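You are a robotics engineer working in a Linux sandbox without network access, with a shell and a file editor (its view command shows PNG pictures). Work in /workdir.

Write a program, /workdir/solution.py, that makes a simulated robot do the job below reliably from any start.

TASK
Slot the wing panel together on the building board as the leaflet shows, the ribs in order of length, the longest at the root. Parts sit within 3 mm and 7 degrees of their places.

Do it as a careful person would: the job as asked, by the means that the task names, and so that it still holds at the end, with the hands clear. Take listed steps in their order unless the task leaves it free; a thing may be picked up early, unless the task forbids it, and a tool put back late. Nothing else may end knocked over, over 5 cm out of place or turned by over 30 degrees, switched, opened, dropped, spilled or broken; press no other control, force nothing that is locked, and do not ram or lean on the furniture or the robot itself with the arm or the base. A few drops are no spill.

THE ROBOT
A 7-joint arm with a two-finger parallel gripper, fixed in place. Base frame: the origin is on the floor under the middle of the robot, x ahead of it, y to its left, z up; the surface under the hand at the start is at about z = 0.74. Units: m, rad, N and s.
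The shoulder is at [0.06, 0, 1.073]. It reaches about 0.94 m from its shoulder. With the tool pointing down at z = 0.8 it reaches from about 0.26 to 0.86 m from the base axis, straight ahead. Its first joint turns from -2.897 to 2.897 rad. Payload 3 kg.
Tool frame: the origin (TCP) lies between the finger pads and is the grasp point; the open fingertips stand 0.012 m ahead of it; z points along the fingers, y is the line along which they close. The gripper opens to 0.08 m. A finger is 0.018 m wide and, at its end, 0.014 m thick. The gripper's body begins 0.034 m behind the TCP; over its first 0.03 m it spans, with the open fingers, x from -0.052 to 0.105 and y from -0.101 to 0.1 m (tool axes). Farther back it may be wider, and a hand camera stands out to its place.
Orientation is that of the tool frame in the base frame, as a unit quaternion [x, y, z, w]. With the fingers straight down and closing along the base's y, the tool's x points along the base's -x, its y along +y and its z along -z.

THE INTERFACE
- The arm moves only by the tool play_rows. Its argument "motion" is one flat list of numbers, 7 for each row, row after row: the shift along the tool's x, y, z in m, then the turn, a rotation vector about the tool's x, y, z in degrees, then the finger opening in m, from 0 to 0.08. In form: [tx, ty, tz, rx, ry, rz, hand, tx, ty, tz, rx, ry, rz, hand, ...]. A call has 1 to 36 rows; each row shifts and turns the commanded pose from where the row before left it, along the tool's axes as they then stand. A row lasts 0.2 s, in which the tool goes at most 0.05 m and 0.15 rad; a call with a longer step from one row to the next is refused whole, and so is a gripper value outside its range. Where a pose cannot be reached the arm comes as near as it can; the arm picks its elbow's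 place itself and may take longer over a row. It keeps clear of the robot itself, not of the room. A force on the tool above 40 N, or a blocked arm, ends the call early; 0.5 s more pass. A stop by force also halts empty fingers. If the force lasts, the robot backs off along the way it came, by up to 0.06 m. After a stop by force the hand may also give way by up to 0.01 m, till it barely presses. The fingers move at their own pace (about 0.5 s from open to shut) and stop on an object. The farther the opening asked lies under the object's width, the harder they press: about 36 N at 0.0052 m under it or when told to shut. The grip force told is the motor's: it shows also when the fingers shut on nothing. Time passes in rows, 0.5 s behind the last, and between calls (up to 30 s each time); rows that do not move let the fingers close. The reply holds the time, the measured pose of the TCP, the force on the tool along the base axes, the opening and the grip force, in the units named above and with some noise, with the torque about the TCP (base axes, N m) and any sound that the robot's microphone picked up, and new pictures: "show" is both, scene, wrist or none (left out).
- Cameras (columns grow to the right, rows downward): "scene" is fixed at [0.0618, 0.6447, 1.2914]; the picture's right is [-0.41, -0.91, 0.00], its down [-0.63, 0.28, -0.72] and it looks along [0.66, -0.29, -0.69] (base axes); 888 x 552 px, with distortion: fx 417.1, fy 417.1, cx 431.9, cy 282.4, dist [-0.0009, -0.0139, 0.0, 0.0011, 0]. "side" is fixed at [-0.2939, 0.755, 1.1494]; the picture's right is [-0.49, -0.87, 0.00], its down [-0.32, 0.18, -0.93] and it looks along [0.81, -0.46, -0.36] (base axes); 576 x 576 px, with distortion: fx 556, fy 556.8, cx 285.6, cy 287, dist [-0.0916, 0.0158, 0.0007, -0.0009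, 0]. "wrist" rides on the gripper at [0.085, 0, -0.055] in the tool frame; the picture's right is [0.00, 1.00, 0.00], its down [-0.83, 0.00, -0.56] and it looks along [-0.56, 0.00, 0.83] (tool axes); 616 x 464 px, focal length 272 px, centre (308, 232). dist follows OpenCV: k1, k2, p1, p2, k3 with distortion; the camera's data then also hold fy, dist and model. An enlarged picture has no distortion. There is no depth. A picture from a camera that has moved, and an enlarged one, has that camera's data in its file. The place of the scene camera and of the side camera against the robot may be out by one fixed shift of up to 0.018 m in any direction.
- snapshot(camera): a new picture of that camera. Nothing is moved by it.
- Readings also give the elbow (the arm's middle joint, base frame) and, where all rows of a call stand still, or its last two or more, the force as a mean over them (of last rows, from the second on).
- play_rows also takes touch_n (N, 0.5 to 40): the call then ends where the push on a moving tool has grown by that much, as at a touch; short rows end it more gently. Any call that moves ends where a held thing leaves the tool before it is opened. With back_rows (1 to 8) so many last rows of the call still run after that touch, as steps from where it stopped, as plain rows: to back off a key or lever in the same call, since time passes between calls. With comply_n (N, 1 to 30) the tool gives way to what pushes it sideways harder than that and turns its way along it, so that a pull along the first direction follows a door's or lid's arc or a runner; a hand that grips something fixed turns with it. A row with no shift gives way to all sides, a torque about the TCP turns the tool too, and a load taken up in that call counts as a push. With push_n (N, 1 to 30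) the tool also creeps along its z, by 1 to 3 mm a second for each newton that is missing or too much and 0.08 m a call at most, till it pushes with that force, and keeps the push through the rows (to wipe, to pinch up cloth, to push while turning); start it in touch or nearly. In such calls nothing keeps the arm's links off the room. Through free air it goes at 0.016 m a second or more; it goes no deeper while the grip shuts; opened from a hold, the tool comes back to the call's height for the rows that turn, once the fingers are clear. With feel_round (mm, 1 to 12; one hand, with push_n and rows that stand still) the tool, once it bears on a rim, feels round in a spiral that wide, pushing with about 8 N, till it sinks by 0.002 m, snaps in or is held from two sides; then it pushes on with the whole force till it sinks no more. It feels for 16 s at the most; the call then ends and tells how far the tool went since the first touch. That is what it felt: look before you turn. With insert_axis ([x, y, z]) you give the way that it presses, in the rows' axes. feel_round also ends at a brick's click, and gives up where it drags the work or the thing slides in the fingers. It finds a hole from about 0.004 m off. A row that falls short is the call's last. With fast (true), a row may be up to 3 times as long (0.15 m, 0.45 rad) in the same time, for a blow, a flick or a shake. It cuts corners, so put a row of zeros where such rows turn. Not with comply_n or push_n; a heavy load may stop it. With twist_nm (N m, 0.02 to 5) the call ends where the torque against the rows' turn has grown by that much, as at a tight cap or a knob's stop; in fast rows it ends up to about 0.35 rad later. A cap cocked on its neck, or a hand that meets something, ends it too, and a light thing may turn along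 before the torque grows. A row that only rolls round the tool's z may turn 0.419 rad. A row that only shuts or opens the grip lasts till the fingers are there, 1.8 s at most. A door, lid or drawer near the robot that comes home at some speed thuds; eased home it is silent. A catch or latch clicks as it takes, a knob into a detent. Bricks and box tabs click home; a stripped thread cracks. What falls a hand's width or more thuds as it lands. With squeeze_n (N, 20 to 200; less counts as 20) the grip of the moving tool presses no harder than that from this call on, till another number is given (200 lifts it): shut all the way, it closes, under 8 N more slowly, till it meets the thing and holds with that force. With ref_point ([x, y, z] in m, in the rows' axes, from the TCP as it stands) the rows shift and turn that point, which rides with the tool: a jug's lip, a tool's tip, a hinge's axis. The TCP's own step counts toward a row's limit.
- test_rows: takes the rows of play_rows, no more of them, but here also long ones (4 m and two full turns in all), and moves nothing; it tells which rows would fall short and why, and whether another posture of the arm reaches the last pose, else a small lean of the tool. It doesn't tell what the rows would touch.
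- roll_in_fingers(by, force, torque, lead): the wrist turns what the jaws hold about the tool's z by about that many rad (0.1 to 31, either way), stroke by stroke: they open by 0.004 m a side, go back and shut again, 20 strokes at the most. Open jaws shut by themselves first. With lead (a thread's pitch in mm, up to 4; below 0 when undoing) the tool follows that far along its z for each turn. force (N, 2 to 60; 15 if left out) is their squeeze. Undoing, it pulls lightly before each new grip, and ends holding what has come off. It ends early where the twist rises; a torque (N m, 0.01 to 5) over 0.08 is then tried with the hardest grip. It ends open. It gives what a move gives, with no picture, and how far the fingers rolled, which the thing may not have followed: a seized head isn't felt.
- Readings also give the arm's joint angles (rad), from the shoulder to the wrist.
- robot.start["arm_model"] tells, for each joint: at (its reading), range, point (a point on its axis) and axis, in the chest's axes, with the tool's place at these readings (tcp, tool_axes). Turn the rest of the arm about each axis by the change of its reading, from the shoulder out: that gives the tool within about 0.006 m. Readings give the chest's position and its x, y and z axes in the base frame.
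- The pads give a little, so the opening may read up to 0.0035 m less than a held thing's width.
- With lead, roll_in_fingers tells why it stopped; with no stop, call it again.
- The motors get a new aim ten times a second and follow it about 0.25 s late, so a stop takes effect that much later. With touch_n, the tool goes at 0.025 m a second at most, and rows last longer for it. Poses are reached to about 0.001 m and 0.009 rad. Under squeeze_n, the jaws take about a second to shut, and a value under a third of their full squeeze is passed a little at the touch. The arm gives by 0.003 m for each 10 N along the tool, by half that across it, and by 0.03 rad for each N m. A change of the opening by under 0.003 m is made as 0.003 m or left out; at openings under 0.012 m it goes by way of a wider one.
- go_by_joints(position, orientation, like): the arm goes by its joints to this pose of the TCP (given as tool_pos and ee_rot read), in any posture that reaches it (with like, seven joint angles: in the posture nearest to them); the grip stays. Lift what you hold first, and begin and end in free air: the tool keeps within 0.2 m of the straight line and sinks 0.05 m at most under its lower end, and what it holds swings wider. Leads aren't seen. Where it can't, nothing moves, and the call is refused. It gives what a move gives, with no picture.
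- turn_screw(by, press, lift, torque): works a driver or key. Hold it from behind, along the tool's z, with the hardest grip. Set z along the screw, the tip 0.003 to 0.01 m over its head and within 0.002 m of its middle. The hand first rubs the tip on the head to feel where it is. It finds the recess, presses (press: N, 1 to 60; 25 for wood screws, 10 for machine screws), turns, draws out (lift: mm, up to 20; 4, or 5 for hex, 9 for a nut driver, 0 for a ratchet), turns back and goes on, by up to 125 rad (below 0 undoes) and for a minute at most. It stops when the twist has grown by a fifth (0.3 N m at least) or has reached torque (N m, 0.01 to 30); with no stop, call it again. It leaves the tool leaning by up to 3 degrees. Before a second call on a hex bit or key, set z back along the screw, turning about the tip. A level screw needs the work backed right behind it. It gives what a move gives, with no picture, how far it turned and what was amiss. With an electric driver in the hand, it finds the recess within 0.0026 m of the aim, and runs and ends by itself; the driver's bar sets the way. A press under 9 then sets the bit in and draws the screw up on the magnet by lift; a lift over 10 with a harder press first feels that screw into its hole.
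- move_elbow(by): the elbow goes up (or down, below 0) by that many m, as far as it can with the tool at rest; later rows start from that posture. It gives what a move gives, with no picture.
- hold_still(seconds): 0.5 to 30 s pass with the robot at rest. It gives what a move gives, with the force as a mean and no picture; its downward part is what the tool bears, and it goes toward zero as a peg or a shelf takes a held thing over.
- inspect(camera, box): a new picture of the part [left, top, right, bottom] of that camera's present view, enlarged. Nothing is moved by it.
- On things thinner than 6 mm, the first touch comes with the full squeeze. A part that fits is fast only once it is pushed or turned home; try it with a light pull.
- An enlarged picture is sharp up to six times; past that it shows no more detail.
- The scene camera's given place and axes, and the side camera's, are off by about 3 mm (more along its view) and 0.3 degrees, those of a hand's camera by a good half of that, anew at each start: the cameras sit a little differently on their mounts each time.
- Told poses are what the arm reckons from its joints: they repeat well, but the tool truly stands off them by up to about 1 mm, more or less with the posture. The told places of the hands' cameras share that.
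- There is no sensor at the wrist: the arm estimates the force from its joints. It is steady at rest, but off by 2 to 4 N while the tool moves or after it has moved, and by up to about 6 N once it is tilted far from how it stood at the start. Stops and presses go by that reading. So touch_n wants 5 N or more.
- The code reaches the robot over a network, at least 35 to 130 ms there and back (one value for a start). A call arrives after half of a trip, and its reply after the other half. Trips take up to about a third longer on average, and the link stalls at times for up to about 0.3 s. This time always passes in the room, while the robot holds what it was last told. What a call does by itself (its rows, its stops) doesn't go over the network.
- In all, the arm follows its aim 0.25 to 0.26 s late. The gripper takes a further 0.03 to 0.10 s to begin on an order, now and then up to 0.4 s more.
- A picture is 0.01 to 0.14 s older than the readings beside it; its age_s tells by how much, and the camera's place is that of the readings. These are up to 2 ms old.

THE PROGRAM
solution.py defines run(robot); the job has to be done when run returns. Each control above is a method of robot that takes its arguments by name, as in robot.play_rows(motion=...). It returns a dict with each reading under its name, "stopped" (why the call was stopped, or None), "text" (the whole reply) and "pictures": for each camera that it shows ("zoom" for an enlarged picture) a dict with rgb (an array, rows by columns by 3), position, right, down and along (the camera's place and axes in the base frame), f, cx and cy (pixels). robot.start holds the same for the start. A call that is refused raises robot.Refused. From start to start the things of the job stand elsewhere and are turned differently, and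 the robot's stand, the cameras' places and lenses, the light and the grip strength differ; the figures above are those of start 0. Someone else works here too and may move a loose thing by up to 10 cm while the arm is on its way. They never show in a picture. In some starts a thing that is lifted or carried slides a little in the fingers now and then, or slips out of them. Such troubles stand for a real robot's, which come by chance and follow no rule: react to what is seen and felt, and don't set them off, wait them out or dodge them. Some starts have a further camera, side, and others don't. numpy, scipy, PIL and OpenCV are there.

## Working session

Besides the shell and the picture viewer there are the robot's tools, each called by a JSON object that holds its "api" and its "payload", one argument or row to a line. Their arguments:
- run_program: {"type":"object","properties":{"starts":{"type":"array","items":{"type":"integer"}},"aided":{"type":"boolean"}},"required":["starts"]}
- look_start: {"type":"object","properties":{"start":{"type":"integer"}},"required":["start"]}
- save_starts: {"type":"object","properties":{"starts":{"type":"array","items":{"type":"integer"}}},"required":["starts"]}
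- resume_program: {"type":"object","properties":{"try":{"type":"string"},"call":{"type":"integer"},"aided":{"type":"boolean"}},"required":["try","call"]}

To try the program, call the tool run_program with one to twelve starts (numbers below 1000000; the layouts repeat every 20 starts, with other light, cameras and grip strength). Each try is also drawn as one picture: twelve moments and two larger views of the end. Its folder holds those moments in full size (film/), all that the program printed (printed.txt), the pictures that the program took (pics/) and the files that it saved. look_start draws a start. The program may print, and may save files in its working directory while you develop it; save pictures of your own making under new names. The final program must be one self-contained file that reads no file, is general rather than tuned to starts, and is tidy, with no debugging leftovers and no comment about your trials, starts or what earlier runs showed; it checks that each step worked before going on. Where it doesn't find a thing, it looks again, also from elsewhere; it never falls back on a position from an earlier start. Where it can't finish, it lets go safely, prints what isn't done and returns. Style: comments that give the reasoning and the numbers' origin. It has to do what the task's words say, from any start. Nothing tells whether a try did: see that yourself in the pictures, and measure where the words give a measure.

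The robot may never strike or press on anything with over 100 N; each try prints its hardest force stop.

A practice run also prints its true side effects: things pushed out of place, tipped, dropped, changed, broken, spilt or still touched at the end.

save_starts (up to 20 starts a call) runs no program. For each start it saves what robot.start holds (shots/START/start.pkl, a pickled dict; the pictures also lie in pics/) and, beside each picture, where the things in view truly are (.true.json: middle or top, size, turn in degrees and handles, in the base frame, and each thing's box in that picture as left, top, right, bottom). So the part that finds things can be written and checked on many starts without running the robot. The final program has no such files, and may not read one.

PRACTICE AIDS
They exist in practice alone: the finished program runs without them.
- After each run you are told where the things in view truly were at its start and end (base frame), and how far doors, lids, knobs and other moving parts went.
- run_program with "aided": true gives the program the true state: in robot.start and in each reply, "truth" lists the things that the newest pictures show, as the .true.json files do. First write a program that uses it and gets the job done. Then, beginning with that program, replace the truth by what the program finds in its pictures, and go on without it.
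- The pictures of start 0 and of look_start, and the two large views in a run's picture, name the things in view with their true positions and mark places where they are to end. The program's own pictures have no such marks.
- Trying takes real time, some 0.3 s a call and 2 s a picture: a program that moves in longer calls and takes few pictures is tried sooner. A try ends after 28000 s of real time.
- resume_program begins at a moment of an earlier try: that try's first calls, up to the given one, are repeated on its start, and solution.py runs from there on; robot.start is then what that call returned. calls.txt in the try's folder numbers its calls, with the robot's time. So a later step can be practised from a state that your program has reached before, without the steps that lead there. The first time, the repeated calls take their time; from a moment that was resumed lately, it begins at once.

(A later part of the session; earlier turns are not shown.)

```bash
cd /workdir && ls -la . src dev runs | head -120 && cat src/a_base.py src/b_view.py
```

```text
.:
total 52
drwxr-xr-x  8 agent agent  4096 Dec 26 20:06 .
drwxr-xr-x 22 root  root   4096 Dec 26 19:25 ..
drwxr-xr-x  2 agent agent  4096 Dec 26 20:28 dev
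drwxr-xr-x  2 agent agent  4096 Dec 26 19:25 pics
drwxr-xr-x 28 agent agent  4096 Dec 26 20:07 runs
drwxr-xr-x 22 agent agent  4096 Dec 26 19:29 shots
-rw-r--r--  1 agent agent 18272 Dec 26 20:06 solution.py
drwxr-xr-x  2 agent agent  4096 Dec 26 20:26 src
drwxr-xr-x  3 agent agent  4096 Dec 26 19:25 start0

dev:
total 136
drwxr-xr-x 2 agent agent  4096 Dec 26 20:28 .
drwxr-xr-x 8 agent agent  4096 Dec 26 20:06 ..
-rw-r--r-- 1 agent agent  3406 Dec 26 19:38 ba.py
-rw-r--r-- 1 agent agent 10245 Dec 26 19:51 base1.py
-rw-r--r-- 1 agent agent  7637 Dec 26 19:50 baselib.py
-rw-r--r-- 1 agent agent 10814 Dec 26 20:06 collect.py
-rw-r--r-- 1 agent agent   629 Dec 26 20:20 data.py
-rw-r--r-- 1 agent agent  1190 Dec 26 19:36 e1.py
-rw-r--r-- 1 agent agent   900 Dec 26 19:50 e2.py
-rw-r--r-- 1 agent agent  2701 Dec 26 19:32 explib.py
-rw-r--r-- 1 agent agent 51860 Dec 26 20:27 fits.pkl
-rw-r--r-- 1 agent agent  1504 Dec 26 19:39 hull.py
-rw-r--r-- 1 agent agent   716 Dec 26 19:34 mont.py
-rw-r--r-- 1 agent agent  1342 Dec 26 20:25 offline.py
-rw-r--r-- 1 agent agent  1042 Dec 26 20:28 parts.py
-rw-r--r-- 1 agent agent   622 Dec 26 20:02 truthlib.py
-rw-r--r-- 1 agent agent  1547 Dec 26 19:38 vis.py

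runs:
total 112
drwxr-xr-x 28 agent agent 4096 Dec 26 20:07 .
drwxr-xr-x  8 agent agent 4096 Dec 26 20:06 ..
drwxr-xr-x  3 agent agent 4096 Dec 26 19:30 002_start12
drwxr-xr-x  4 agent agent 4096 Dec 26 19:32 003_start12
drwxr-xr-x  4 agent agent 4096 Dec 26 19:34 004_start12
drwxr-xr-x  4 agent agent 4096 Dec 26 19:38 005_start12
drwxr-xr-x  4 agent agent 4096 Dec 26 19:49 006_start12
drwxr-xr-x  4 agent agent 4096 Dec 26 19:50 007_start12
drwxr-xr-x  4 agent agent 4096 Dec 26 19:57 008_start0
drwxr-xr-x  4 agent agent 4096 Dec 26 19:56 008_start1
drwxr-xr-x  4 agent agent 4096 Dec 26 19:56 008_start2
drwxr-xr-x  4 agent agent 4096 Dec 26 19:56 008_start3
drwxr-xr-x  4 agent agent 4096 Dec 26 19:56 008_start4
drwxr-xr-x  4 agent agent 4096 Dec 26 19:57 008_start5
drwxr-xr-x  4 agent agent 4096 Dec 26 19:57 008_start7
drwxr-xr-x  4 agent agent 4096 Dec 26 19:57 008_start8
drwxr-xr-x  4 agent agent 4096 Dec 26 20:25 009_start10
drwxr-xr-x  4 agent agent 4096 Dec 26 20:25 009_start11
drwxr-xr-x  4 agent agent 4096 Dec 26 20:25 009_start13
drwxr-xr-x  4 agent agent 4096 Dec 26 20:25 009_start14
drwxr-xr-x  4 agent agent 4096 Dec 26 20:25 009_start15
drwxr-xr-x  4 agent agent 4096 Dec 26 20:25 009_start16
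drwxr-xr-x  4 agent agent 4096 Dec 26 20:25 009_start17
drwxr-xr-x  4 agent agent 4096 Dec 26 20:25 009_start18
drwxr-xr-x  4 agent agent 4096 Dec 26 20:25 009_start19
drwxr-xr-x  4 agent agent 4096 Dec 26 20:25 009_start20
drwxr-xr-x  4 agent agent 4096 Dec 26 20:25 009_start6
drwxr-xr-x  4 agent agent 4096 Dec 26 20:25 009_start9

src:
total 44
drwxr-xr-x 2 agent agent  4096 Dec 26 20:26 .
drwxr-xr-x 8 agent agent  4096 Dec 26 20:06 ..
-rw-r--r-- 1 agent agent  3334 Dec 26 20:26 a_base.py
-rw-r--r-- 1 agent agent  6380 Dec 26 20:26 b_view.py
-rw-r--r-- 1 agent agent 13057 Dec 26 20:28 c_shape.py
-rw-r--r-- 1 agent agent  4921 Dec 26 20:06 d_arm.py
import cv2
import numpy as np
from scipy.optimize import least_squares
from scipy.spatial.transform import Rotation

TABLE = -10.0
BOARD = (-190.0, 190.0, -59.5, 139.5)


def pose(place=(0, 0, 0), yaw=0.0, pitch=0.0, roll=0.0):
    """A 4 x 4 pose from a place and angles about z, y and x."""
    matrix = np.eye(4)
    matrix[:3, :3] = Rotation.from_euler('ZYX', [yaw, pitch, roll], degrees=True).as_matrix()
    matrix[:3, 3] = place
    return matrix


def nudge(step):
    """A 4 x 4 pose from a shift (mm) and a rotation vector (rad)."""
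    matrix = np.eye(4)
    matrix[:3, :3] = Rotation.from_rotvec(step[3:6]).as_matrix()
    matrix[:3, 3] = step[:3]
    return matrix


def shifted(matrix, by):
    matrix = matrix.copy()
    matrix[:3, 3] += by
    return matrix


def raised(matrix, by):
    return shifted(matrix, (0, 0, by))


def apply(matrix, points):
    return np.asarray(points, float) @ matrix[:3, :3].T + matrix[:3, 3]


def unit(vectors):
    return vectors / np.maximum(np.linalg.norm(vectors, axis=-1, keepdims=True), 1e-9)


def direction(angle):
    return np.array([np.cos(np.radians(angle)), np.sin(np.radians(angle)), 0.0])


def bearing(vector):
    return np.degrees(np.arctan2(vector[1], vector[0]))


def lattice(xs, ys, zs):
    return np.stack(np.meshgrid(xs, ys, zs, indexing='ij'), -1).reshape(-1, 3).astype(float)


def spaced(low, high, step):
    return np.linspace(low, high, max(2, int(np.ceil((high - low) / step)) + 1))


inv = np.linalg.inv
norm = np.linalg.norm


class Box:
    """An upright or posed box, as an obstacle."""

    def __init__(self, x0, x1, y0, y1, z0, z1, at=None):
        self.limits = (x0, x1, y0, y1, z0, z1)
        self.low, self.high = np.array([x0, y0, z0], float), np.array([x1, y1, z1], float)
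        self.at = np.eye(4) if at is None else at

    def placed(self, at):
        return Box(*self.limits, at @ self.at)

    def corners(self):
        return apply(self.at, lattice(*zip(self.low, self.high)))

    def skin(self, step):
        """Points on the faces, at most step apart."""
        points = lattice(*(spaced(a, b, step) for a, b in zip(self.low, self.high)))
        return apply(self.at, points[((points == self.low) | (points == self.high)).any(1)])

    def distance(self, points):
        """Signed distance of each point, negative inside."""
        local = (points - self.at[:3, 3]) @ self.at[:3, :3]
        out = np.maximum(self.low - local, local - self.high)
        return norm(np.maximum(out, 0), axis=-1) + np.minimum(out.max(-1), 0)

    def hides(self, eye, points):
        """Whether the line of sight from the eye to each point passes through the box."""
        start = (eye - self.at[:3, 3]) @ self.at[:3, :3]
        rays = (points - eye) @ self.at[:3, :3] + 1e-9
        a, b = (self.low - start) / rays, (self.high - start) / rays
        return np.maximum(np.minimum(a, b).max(-1), 0) < np.minimum(np.maximum(a, b).min(-1), 1)


TIP = 11.0
FINGER = 14.8


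def finger_boxes(opening):
    """The two fingers in the tool frame: the pad section, then two steps for the flaring stem."""
    steps = ((9, FINGER, -7, TIP), (10, 22, -18, -7), (10, 33, -34, -18))
    return [Box(-half, half, opening / 2, opening / 2 + thick, back, front, pose(yaw=side))
            for side in (0, 180) for half, thick, back, front in steps]


class View:
    """One picture with its camera; self.at is the camera's pose in the board frame."""

    def __init__(self, picture, tool_place=None):
        self.rgb = picture['rgb']
        self.focal = picture['f']
        self.centre = np.array([picture['cx'], picture['cy']]) - 0.5
        self.told = pose(1000 * np.array(picture['position']))
        axes = np.column_stack([picture['right'], picture['down'], picture['along']])
        self.told[:3, :3] = Rotation.from_matrix(axes).as_matrix()
        self.tool_place = tool_place
        self.at = self.told
        self.fingers = []
        self.colours = self.tensor = self.grain = None

    def prepare(self, white, tool, opening):
        """Works out colours and edges, and notes where the fingers block the view."""
        logs = np.log(self.rgb.astype(np.float32) / white.astype(np.float32) + 12)
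        red, green, blue = cv2.split(cv2.GaussianBlur(logs, (0, 0), 0.8))
        self.colours = cv2.merge([red - green, blue - green, green - np.float32(np.log(200))])
        soft = cv2.GaussianBlur(logs, (0, 0), 0.9)
        right, down = (cv2.Scharr(soft, -1, *order, scale=1 / 32) for order in ((1, 0), (0, 1)))
        self.tensor = np.dstack([(right * right).sum(2), (right * down).sum(2), (down * down).sum(2)])
        self.grain = 0.012 + 1.5 * np.sqrt(np.median(self.tensor[::4, ::4, 0] + self.tensor[::4, ::4, 2]))
        self.fingers = [box.placed(tool) for box in finger_boxes(opening)]

    def edge_strength(self, tensor, normal):
        """How much more the colour changes along this picture direction than across it, in grains."""
        u, v = normal[..., 0], normal[..., 1]
        along = tensor[..., 0] * u * u + 2 * tensor[..., 1] * u * v + tensor[..., 2] * v * v
        return np.sqrt(np.maximum(3 * along - 2 * (tensor[..., 0] + tensor[..., 2]), 0)) / self.grain

    def sees(self, points, blockers=()):
        clear = self.inside(self.project(points))
        for box in [*self.fingers, *blockers]:
            clear &= ~box.hides(self.place, points)
        return clear

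    @property
    def place(self):
        return self.at[:3, 3]

    def project(self, points):
        local = (points - self.place) @ self.at[:3, :3]
        return local[..., :2] / np.maximum(local[..., 2:], 1) * self.focal + self.centre

    def back(self, pixels, height):
        """Where the rays of these pixels meet a level plane."""
        rays = np.c_[(pixels - self.centre) / self.focal, np.ones(len(pixels))] @ self.at[:3, :3].T
        return self.place + rays * ((height - self.place[2]) / rays[:, 2:])

    def inside(self, pixels, border=2):
        return ((pixels >= border) & (pixels < np.array(self.rgb.shape[1::-1]) - 1 - border)).all(-1)


def sample(image, pixels):
    pixels = pixels.astype(np.float32)
    return cv2.remap(image, pixels[..., 0], pixels[..., 1], cv2.INTER_LINEAR)


RIB_LINES = (-148.6, -99.0, -49.4, 0.2, 49.8, 99.1, 148.8)
PLAN = np.array([(0, x, y) for k, x in enumerate(RIB_LINES) for y in range(-34, 104 - 7 * k, 4)
                 if min(abs(y), abs(y - 36)) > 5]
                + [(1, x, y) for y in (0.6, 35.9, -40.4) for x in range(-110, 110, 5)
                   if abs((x + 25) % 50 - 25) > 6])


def printed_lines(view, reach):
    """The rows of PLAN whose line shows within reach mm of where it is expected, and its pixels there."""
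    points = np.c_[PLAN[:, 1:], np.zeros(len(PLAN))]
    across = np.eye(3)[PLAN[:, 0].astype(int)]
    offsets = np.linspace(-reach, reach, 41)
    pixels = view.project(points[:, None] + offsets[:, None] * across[:, None])
    red = sample(view.rgb[..., 0].astype(np.float32), pixels)
    left, right = red[:, :3].mean(1), red[:, -3:].mean(1)
    ink = 1 - red / np.maximum(np.linspace(left, right, 41).T, 1)
    good = view.inside(pixels).all(1) & (np.abs(left - right) < 0.05 * (left + right)) & (ink.max(1) > 0.15)
    ink = np.maximum(ink - 0.3 * ink.max(1, keepdims=True), 0)
    ink /= np.maximum(ink.sum(1, keepdims=True), 1e-9)
    middle = ink @ offsets
    good &= np.sqrt((ink * (offsets - middle[:, None]) ** 2).sum(1)) < 1.2
    return PLAN[good], view.project(points + middle[:, None] * across)[good]


def line_errors(view, lines, pixels):
    rows, axis = np.arange(len(lines)), lines[:, 0].astype(int)
    return view.back(pixels, 0)[rows, axis] - lines[rows, 1 + axis]


class Mount:
    """How the hand camera really sits, and with that the pose of each of its pictures."""

    def __init__(self, on_tool):
        self.on_tool = on_tool
        self.correction = np.eye(4)
        self.lean = np.eye(3)
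        self.white = np.ones(3)

    def camera(self, view):
        matrix = np.eye(4)
        matrix[:3, :3] = self.lean @ view.told[:3, :3]
        matrix[:3, 3] = view.tool_place - matrix[:3, :3] @ inv(self.on_tool)[:3, 3]
        return matrix @ self.correction

    def calibrate(self, views, board):
        """Fits the mount and the board's pose to the printed lines; returns that pose and the rms misfit."""
        spread = np.r_[[3] * 3, [0.005] * 3, [0.0015] * 3, 100, 100, 20, 1,
                       np.tile([0.2] * 3 + [0.0005] * 3, len(views))]

        def place(x):
            self.correction, self.lean = nudge(x[:6]), Rotation.from_rotvec(x[6:9]).as_matrix()
            moved = board @ pose(x[9:12], np.degrees(x[12]))
            for view, own in zip(views, x[13:].reshape(-1, 6)):
                view.at = inv(moved) @ self.camera(view) @ nudge(own)
            return moved

        def errors(x):
            place(x)
            return np.concatenate([line_errors(view, *lines) for view, lines in zip(views, found)])

        x = np.zeros(len(spread))
        for reach in (8, 5, 3):
            place(x)
            found = [printed_lines(view, reach) for view in views]
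            x = least_squares(lambda x: np.r_[errors(x) / 0.5, x / spread], x, loss='soft_l1',
                              x_scale=np.minimum(spread, 1), max_nfev=15).x
        good = np.sum(np.abs(errors(x)) < 0.5)
        paper = lattice((-125, -75, -25, 25, 75, 125), (-25, 18, 75), [0])[:, None]
        seen = np.vstack([sample(view.rgb, view.project(paper))[:, 0] for view in views]).astype(float)
        seen = seen[(seen.min(1) > 60) & (seen.max(1) < 250)]
        if len(seen):
            self.white = np.median(seen / seen[:, 1:2], axis=0)
        return place(x), good
```

```bash
cd /workdir && cat src/c_shape.py src/d_arm.py
```

```text
TONES = {
    'cream': ((0.05, -0.15, -0.3), (0.04, 0.05, 0.55)),
    'brown': ((0.25, -0.22, -1.05), (0.06, 0.12, 0.5)),
    'red': ((0.63, -0.13, -1.1), (0.13, 0.08, 0.55)),
    'black': ((0.0, 0.0, -1.3), (0.07, 0.12, 0.5)),
    'ply': ((0.14, -0.27, -0.92), (0.05, 0.08, 0.5)),
    'burnt': ((0.24, -0.19, -1.1), (0.05, 0.05, 0.45)),
    'navy': ((-0.18, 0.17, -1.3), (0.16, 0.1, 0.45)),
    'white': ((0.0, 0.01, 0.0), (0.04, 0.05, 0.45))}


def likeness(colours, tone):
    middle, spread = np.float32(TONES[tone])
    return np.exp(-0.5 * (((colours - middle) / spread) ** 2).sum(-1))


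class Shape:
    """A part as samples of its edges and faces. Its x runs along it, y across its thickness, z up."""

    def __init__(self, *plates, solids=()):
        edges, spots = [], []
        for plate in plates:
            self.add_plate(edges, spots, *plate)
        self.points, self.tangents, self.normals, self.convex, self.weights = map(np.array, zip(*edges))
        self.spots, self.spot_normals, self.spot_tones = map(np.array, zip(*spots))
        self.solids = solids
        low, high = self.points.min(0), self.points.max(0)
        self.box = Box(low[0], high[0], low[1], high[1], low[2], high[2])
        self.middle = (low + high) / 2
        self.radius = norm(high - low) / 2
        self.crosswise = np.abs(self.tangents[:, 0]) < 0.7
        crosswise_share = self.weights @ self.crosswise / self.weights.sum()
        self.telling = self.weights * np.where(self.crosswise, max(1, 0.25 / crosswise_share), 1)
        self.spot_weights = np.array([1 / np.sum(self.spot_tones == tone) for tone in self.spot_tones])

    @staticmethod
    def add_plate(edges, spots, loops, thickness, face, rim, step):
        """A plate cut to an outline (x, z; anticlockwise) with holes (clockwise)."""
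        across = np.array([0.0, 1, 0])
        for loop in loops:
            corners = np.insert(np.array(loop, float), 1, 0, axis=1)
            runs = np.roll(corners, -1, 0) - corners
            outward = np.cross(across, unit(runs))
            for corner, run, normal, before in zip(corners, runs, outward, np.roll(outward, 1, 0)):
                count = int(np.ceil(norm(run) / (step if norm(run) > 20 else min(step, 4))))
                for point in corner + np.outer((np.arange(count) + 0.5) / count, run):
                    weight = min(norm(run) / count, 4)
                    edges += [(point + side * thickness / 2, unit(run), (normal, side), True, weight)
                              for side in (across, -across)]
                    if norm(run) > 2.5 and loop is loops[0]:
                        spots.append((point, normal, rim))
                if normal @ before < 0.87 and loop is loops[0]:
                    count = max(2, int(thickness / 2.5))
                    edges += [(corner + y * across, across, (normal, before), run @ before < 0, thickness / count)
                              for y in ((np.arange(count) + 0.5) / count - 0.5) * 0.7 * thickness]
        outlines = [np.array(loop, np.float32) for loop in loops]
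        (x0, z0), (x1, z1) = outlines[0].min(0), outlines[0].max(0)
        for x, _, z in lattice(spaced(x0 + 2, x1 - 2, 2 * step), [0], spaced(z0, z1, 7)[:-1] + min(3, (z1 - z0) / 2)):
            depths = [cv2.pointPolygonTest(outline, (x, z), True) for outline in outlines]
            if min([depths[0]] + [-depth for depth in depths[1:]]) > 1.8:
                spots += [((x, side[1] * thickness / 2, z), side, face) for side in (across, -across)]

    def unhidden(self, points, view, at, blockers, anywhere):
        eye = apply(inv(at), view.place)
        clear = np.ones(len(points), bool) if anywhere else view.sees(apply(at, points), blockers)
        for solid in self.solids:
            clear &= ~solid.hides(eye, points)
        return clear, unit(eye - points)

    def shown_edges(self, view, at, blockers=(), anywhere=False):
        clear, to_eye = self.unhidden(self.points, view, at, blockers, anywhere)
        facing = (self.normals * to_eye[:, None]).sum(2) > 0.03
        return clear & np.where(self.convex, facing.any(1), facing.all(1))

    def shown_spots(self, view, at, blockers=(), anywhere=False):
        clear, to_eye = self.unhidden(self.spots, view, at, blockers, anywhere)
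        return clear & ((self.spot_normals * to_eye).sum(1) > 0.3)


def rectangle(x0, x1, z0, z1):
    return [(x0, z0), (x1, z0), (x1, z1), (x0, z1)]


def strip_shape(width, height, tone):
    return Shape(([rectangle(-165, 165, 0, height)], width, tone, tone, 8))


def spar_shape(height, floor, tone):
    outline = [(-165, 0), (165, 0), (165, height)]
    notches = [(x, 1.85, floor) for x in range(-150, 151, 50)] + [(-75, 7.15, 11), (75, 7.15, 11)]
    for x, half, low in sorted(notches, reverse=True):
        side = [(half + 1.3, height), (half, height - 2), (half, low)]
        outline += [(x + dx, z) for dx, z in side] + [(x - dx, z) for dx, z in side[::-1]]
    return Shape(([outline + [(-165, height)]], 3, tone, tone, 8))


def rib_shape(tail):
    def top(x):
        return 27 - 19 * (x / tail) ** 1.7

    outline = [(-41.7, 0)]
    for x, depth in ((0, 9.2), (36, 7.2)):
        outline += [(x - 3, 0), (x - 1.85, 1.8), (x - 1.85, depth), (x + 1.85, depth), (x + 1.85, 1.8), (x + 3, 0)]
    outline += [(tail, 0)] + [(x, top(x)) for x in spaced(4.5, tail, 9)[::-1]]
    outline += [(3.35, 25.4), (3.35, 21.2), (-3.35, 21.2), (-3.35, 25.4), (-4.5, 26.8), (-12, 25.6), (-17, 24.2),
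                (-22, 22.3), (-27, 19.6), (-30, 17.2), (-31.7, 14), (-31.7, 4), (-41.7, 4)]
    holes = [(-17, 12.1, 5.4), (18, 13.2, 7.5)]
    holes += [(x, top(x) / 2 - 0.15, 0.27 * top(x)) for x in (51, 68, 85) if x < tail - 10]
    angles = np.radians(np.arange(0, -360, -30))
    rings = [np.c_[x + r * 1.03 * np.cos(angles), z + r * 1.03 * np.sin(angles)] for x, z, r in holes]
    return Shape(([outline, *rings], 3, 'ply', 'burnt', 4))


def servo_shape():
    half = [(14, 0), (14, 10), (21, 10), (21, 12), (14, 12), (14, 24)]
    return Shape(([half + [(-x, z) for x, z in half[::-1]]], 13, 'navy', 'navy', 2.5),
                 ([rectangle(-2, 16, 27.8, 29.6)], 5, 'white', 'white', 2.5),
                 solids=[Box(-13.7, 13.7, -6.2, 6.2, 0.3, 23.7), Box(-20.7, 20.7, -6.2, 6.2, 10.3, 11.7),
                         Box(-1.8, 15.8, -2.3, 2.3, 28, 29.4)])


def edge_offsets(view, shape, at, reach, blockers=()):
    """For each shown edge sample: its point, the way across it, how far off the nearest edge in the picture is,
    and how clear that edge is (0 to 1)."""
    shown = shape.shown_edges(view, at, blockers)
    points, tangents = apply(at, shape.points[shown]), shape.tangents[shown] @ at[:3, :3].T
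    across = unit(np.cross(tangents, points - view.place))
    if not len(points):
        return shown, points, across, np.zeros(0), np.zeros(0)
    offsets = np.linspace(-2 * reach, 2 * reach, 25)
    normals = unit(view.project(points + tangents) - view.project(points))[:, None, ::-1] * (1, -1)
    tensor = sample(view.tensor, view.project(points[:, None] + offsets[:, None] * across[:, None]))
    strength = view.edge_strength(tensor, normals)
    before, middle, after = strength[:, :-2], strength[:, 1:-1], strength[:, 2:]
    peaks = offsets[1:-1] + (offsets[1] - offsets[0]) / 2 * (after - before) / np.maximum(2 * middle - before - after, 1e-6)
    clarity = np.where((middle > before) & (middle >= after), middle ** 2 / (middle ** 2 + 1), 0)
    best = np.arange(len(points)), np.argmax(clarity * np.exp(-0.5 * (peaks / reach) ** 2), axis=1)
    return shown, points, across, np.where(clarity[best] > 0, peaks[best], 0), clarity[best]


def refine(shape, views, at, spread, reaches=(1.5, 1.2, 1.0, 0.8, 0.6, 0.5, 0.4), blockers=()):
    """Moves the shape onto the edges in the pictures. spread tells how far it may be from the given pose: along
    its x, y and z (mm) and about them (degrees)."""
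    stiffness = 1 / np.r_[spread[:3], np.radians(spread[3:])] ** 2
    centre = pose(shape.middle)
    moved = np.zeros(6)
    for reach in reaches:
        normal, pull = np.diag(stiffness), -stiffness * moved
        for view in views:
            shown, points, across, offsets, clarity = edge_offsets(view, shape, at, reach, blockers)
            weights = shape.weights[shown] * clarity ** 2 * np.exp(-0.5 * (offsets / reach) ** 2) / (0.1 + reach ** 2)
            across = across @ at[:3, :3]
            slopes = np.c_[across, np.cross(shape.points[shown] - shape.middle, across)]
            normal += slopes.T @ (weights[:, None] * slopes)
            pull += slopes.T @ (weights * offsets)
        step = np.linalg.solve(normal, pull)
        moved += step
        at = at @ centre @ nudge(step) @ inv(centre)
    return at


def agreement(shape, views, at, blockers=()):
    """How well edges and colours in the pictures bear out this pose: two shares from 0 to 1."""
    edges, colours = np.array([0, 1e-9]), np.array([0, 1e-9])
    for view in views:
        shown, _, _, offsets, clarity = edge_offsets(view, shape, at, 0.5, blockers)
        weights = shape.telling[shown]
        edges += weights @ (clarity * np.exp(-0.5 * (offsets / 0.45) ** 2)), weights.sum()
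        shown = shape.shown_spots(view, at, blockers)
        for tone in set(shape.spot_tones[shown]):
            spots = apply(at, shape.spots[shown & (shape.spot_tones == tone)])
            colours += likeness(sample(view.colours, view.project(spots[None])), tone).mean(), 1
    return edges[0] / edges[1], colours[0] / colours[1]


class Sweep:
    """A view's edge and colour maps, laid onto level planes over an area. Moving a shape about in the area then
    only shifts the maps, so that all its places can be scored at once."""

    CELL = 1.5

    def __init__(self, view, area, half, margin):
        self.view, self.area = view, area
        self.half = np.ceil(np.array(half) / self.CELL).astype(int)
        self.margin = int(margin / self.CELL) + 2
        self.ranges = [self.CELL * np.arange(-n - self.margin, n + self.margin + 1) for n in self.half]
        self.blur = max(0.5, 0.6 * view.focal / norm(view.place - area[:3, 3]))
        self.maps, self.planes, self.layers = {}, {}, {}

    def map(self, kind):
        """kind is a tone, or the direction of an edge's normal in eighths of a half turn."""
        if kind not in self.maps:
            if kind in TONES:
                image = likeness(self.view.colours, kind)
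            else:
                strength = self.view.edge_strength(self.view.tensor, np.float32(direction(22.5 * kind)))
                image = strength ** 2 / (strength ** 2 + 2)
            self.maps[kind] = np.uint8(100 * cv2.GaussianBlur(np.float32(image), (0, 0), self.blur))
        return self.maps[kind]

    def layer(self, level, kind):
        if level not in self.planes:
            points = apply(self.area, lattice(*self.ranges, [level * self.CELL]))
            self.planes[level] = np.float32(self.view.project(points)).reshape(len(self.ranges[0]), -1, 2)
        if (level, kind) not in self.layers:
            self.layers[level, kind] = sample(self.map(kind), self.planes[level])
        return self.layers[level, kind]

    def mean(self, points, kinds):
        rows, columns = 2 * self.half + 1
        total = np.zeros((rows, columns), np.uint16)
        cells = np.rint(apply(inv(self.area), points) / self.CELL).astype(int) + (self.margin, self.margin, 0)
        for (row, column, level), kind in zip(cells.tolist(), kinds.tolist()):
            total += self.layer(level, kind)[row:row + rows, column:column + columns]
        return total / np.float32(100 * max(1, len(cells)))

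    def scores(self, shape, at):
        def some(weights, count):
            return np.searchsorted(np.cumsum(weights), (np.arange(count) + 0.5) / count * weights.sum())

        edges = some(shape.shown_edges(self.view, at, anywhere=True) * shape.telling, 110)
        spots = some(shape.shown_spots(self.view, at, anywhere=True) * shape.spot_weights, 30)
        points = apply(at, shape.points[edges])
        runs = self.view.project(points + shape.tangents[edges] @ at[:3, :3].T) - self.view.project(points)
        kinds = np.rint((bearing(runs.T) + 90) / 22.5).astype(int) % 8
        return self.mean(points, kinds) + 0.5 * self.mean(apply(at, shape.spots[spots]), shape.spot_tones[spots])


def search(shape, sweeps, starts, count):
    """The best few places for a shape in the sweeps' area. Each start is a pose with the shape's middle over the
    area's middle."""
    best = which = 0
    for index, start in enumerate(starts):
        scores = sum(sweep.scores(shape, start) for sweep in sweeps)
        which = np.where(scores > best, index, which)
        best = np.maximum(best, scores)
    peaks = np.argwhere(best == cv2.dilate(best, np.ones((5, 5))))
    peaks = peaks[np.argsort(-best[tuple(peaks.T)])[:count]]
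    area, half = sweeps[0].area, sweeps[0].half
    return [shifted(starts[which[tuple(peak)]], area[:3, :2] @ (Sweep.CELL * (peak - half))) for peak in peaks]


DOWN = pose(pitch=180)
TIP = 11.0
FINGER = 14.8
HAND = np.vstack([Box(-52, 35, -101, 101, -110, -34).skin(15), Box(35, 110, -25, 25, -80, -34).skin(15)])
FINGER_SKIN = np.vstack([Box(-9, 9, 0, FINGER, -7, TIP).skin(4.5),
                         Box(-10, 10, 0, 22, -18, -14).skin(7), Box(-10, 10, 0, 33, -34, -28).skin(7)])


def tool_pose(place, heading, pitch=0.0, roll=0.0):
    """The tool with its fingers down and its camera looking towards the heading."""
    return pose(place, heading, pitch, roll) @ DOWN


def finger_points(opening):
    one = FINGER_SKIN + (0, opening / 2, 0)
    return np.vstack([one, one * (1, -1, 1)])


class Arm:
    """Moves the tool to poses given in the board frame."""

    def __init__(self, robot):
        self.robot = robot
        self.reply = robot.start
        self.opening = 80.0
        self.board = np.eye(4)
        self.aim = self.told()
        model = robot.start['arm_model']
        points = 1000 * np.array(model['point'])
        self.shoulder_in_base = 1000 * np.array(robot.start['chest position']) + points[1]
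        self.span = norm(points[3] - points[1]) + norm(points[5] - points[3])
        to_wrist = (points[5] - 1000 * np.array(model['tcp']))
        axis = np.array(model['axis'][6])
        self.wrist_back = abs(to_wrist @ axis)
        self.wrist_aside = norm(np.cross(to_wrist, axis))

    def told(self):
        matrix = pose(1000 * np.array(self.reply['tool_pos']))
        matrix[:3, :3] = Rotation.from_quat(self.reply['ee_rot']).as_matrix()
        return matrix

    @property
    def tool(self):
        return inv(self.board) @ self.told()

    @property
    def shoulder(self):
        return apply(inv(self.board), self.shoulder_in_base)

    @property
    def width(self):
        return 1000 * self.reply['grip_width']

    def numbers(self, tool):
        """Place, heading, pitch and roll, with the heading on the side that the last joint can reach."""
        heading, pitch, roll = Rotation.from_matrix((tool @ DOWN)[:3, :3]).as_euler('ZYX', degrees=True)
        middle = self.easy_heading(tool[:3, 3])
        return np.array([*tool[:3, 3], middle + (heading - middle + 180) % 360 - 180, pitch, roll])

    def easy_heading(self, place):
        return bearing(place - self.shoulder) + 45

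    def twist(self, tool):
        return self.numbers(tool)[3] - self.easy_heading(tool[:3, 3])

    def slack(self, tool):
        """How many mm the arm could still stretch at this pose."""
        axis = tool[:3, 2]
        out = tool[:3, 3] - self.wrist_back * axis - self.shoulder
        return self.span - norm(out - self.wrist_aside * unit(out - axis * (out @ axis)))

    def reaches(self, tool):
        return (self.slack(tool) > 8 and abs(self.twist(tool)) < 150
                and norm((tool[:3, 3] - self.shoulder)[:2]) > 230)

    def play(self, rows, **options):
        for first in range(0, len(rows), 36):
            motion = [float(value) for row in rows[first:first + 36] for value in row]
            self.reply = self.robot.play_rows(motion=motion, **options)
            if self.reply['stopped']:
                return False
        return True

    def rest(self, count):
        return [[0] * 6 + [self.opening / 1000]] * count

    def path(self, goals, step):
        """Poses from the present aim through the goals, each at most step mm and 7 degrees from the last."""
        poses, start = [], self.numbers(inv(self.board) @ self.aim)
        for goal in map(self.numbers, goals):
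            count = int(max(norm(goal[:3] - start[:3]) / step, np.abs(goal[3:] - start[3:]).sum() / 7)) + 1
            poses += [tool_pose(n[:3], *n[3:]) for n in np.linspace(start, goal, count + 1)[1:]]
            start = goal
        return poses

    def go(self, *goals, step=40.0, still=0, **options):
        """Moves through the goals; False if the move was stopped."""
        rows, last = [], inv(self.board) @ self.aim
        for tool in self.path(goals, step):
            move = inv(last) @ tool
            turn = Rotation.from_matrix(move[:3, :3]).as_rotvec(degrees=True)
            rows.append([*move[:3, 3] / 1000, *turn, self.opening / 1000])
            last = tool
        done = self.play(rows + self.rest(still), **options)
        self.aim = self.board @ last
        self.trim(0.4 if done and norm(self.tool[:3, 3] - last[:3, 3]) < 4 else 1.0)
        return done

    def trim(self, share):
        error = inv(self.aim) @ self.told()
        self.aim = self.aim @ nudge(share * np.r_[error[:3, 3], Rotation.from_matrix(error[:3, :3]).as_rotvec()])

    def grip(self, opening):
        self.opening = opening
        for _ in range(3):
            if self.play(self.rest(3)):
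                return
            self.trim(1.0)

    def raise_elbow(self):
        if abs(self.reply['joint angles'][2]) > 0.25:
            self.reply = self.robot.move_elbow(by=0.2)
            self.trim(1.0)
```

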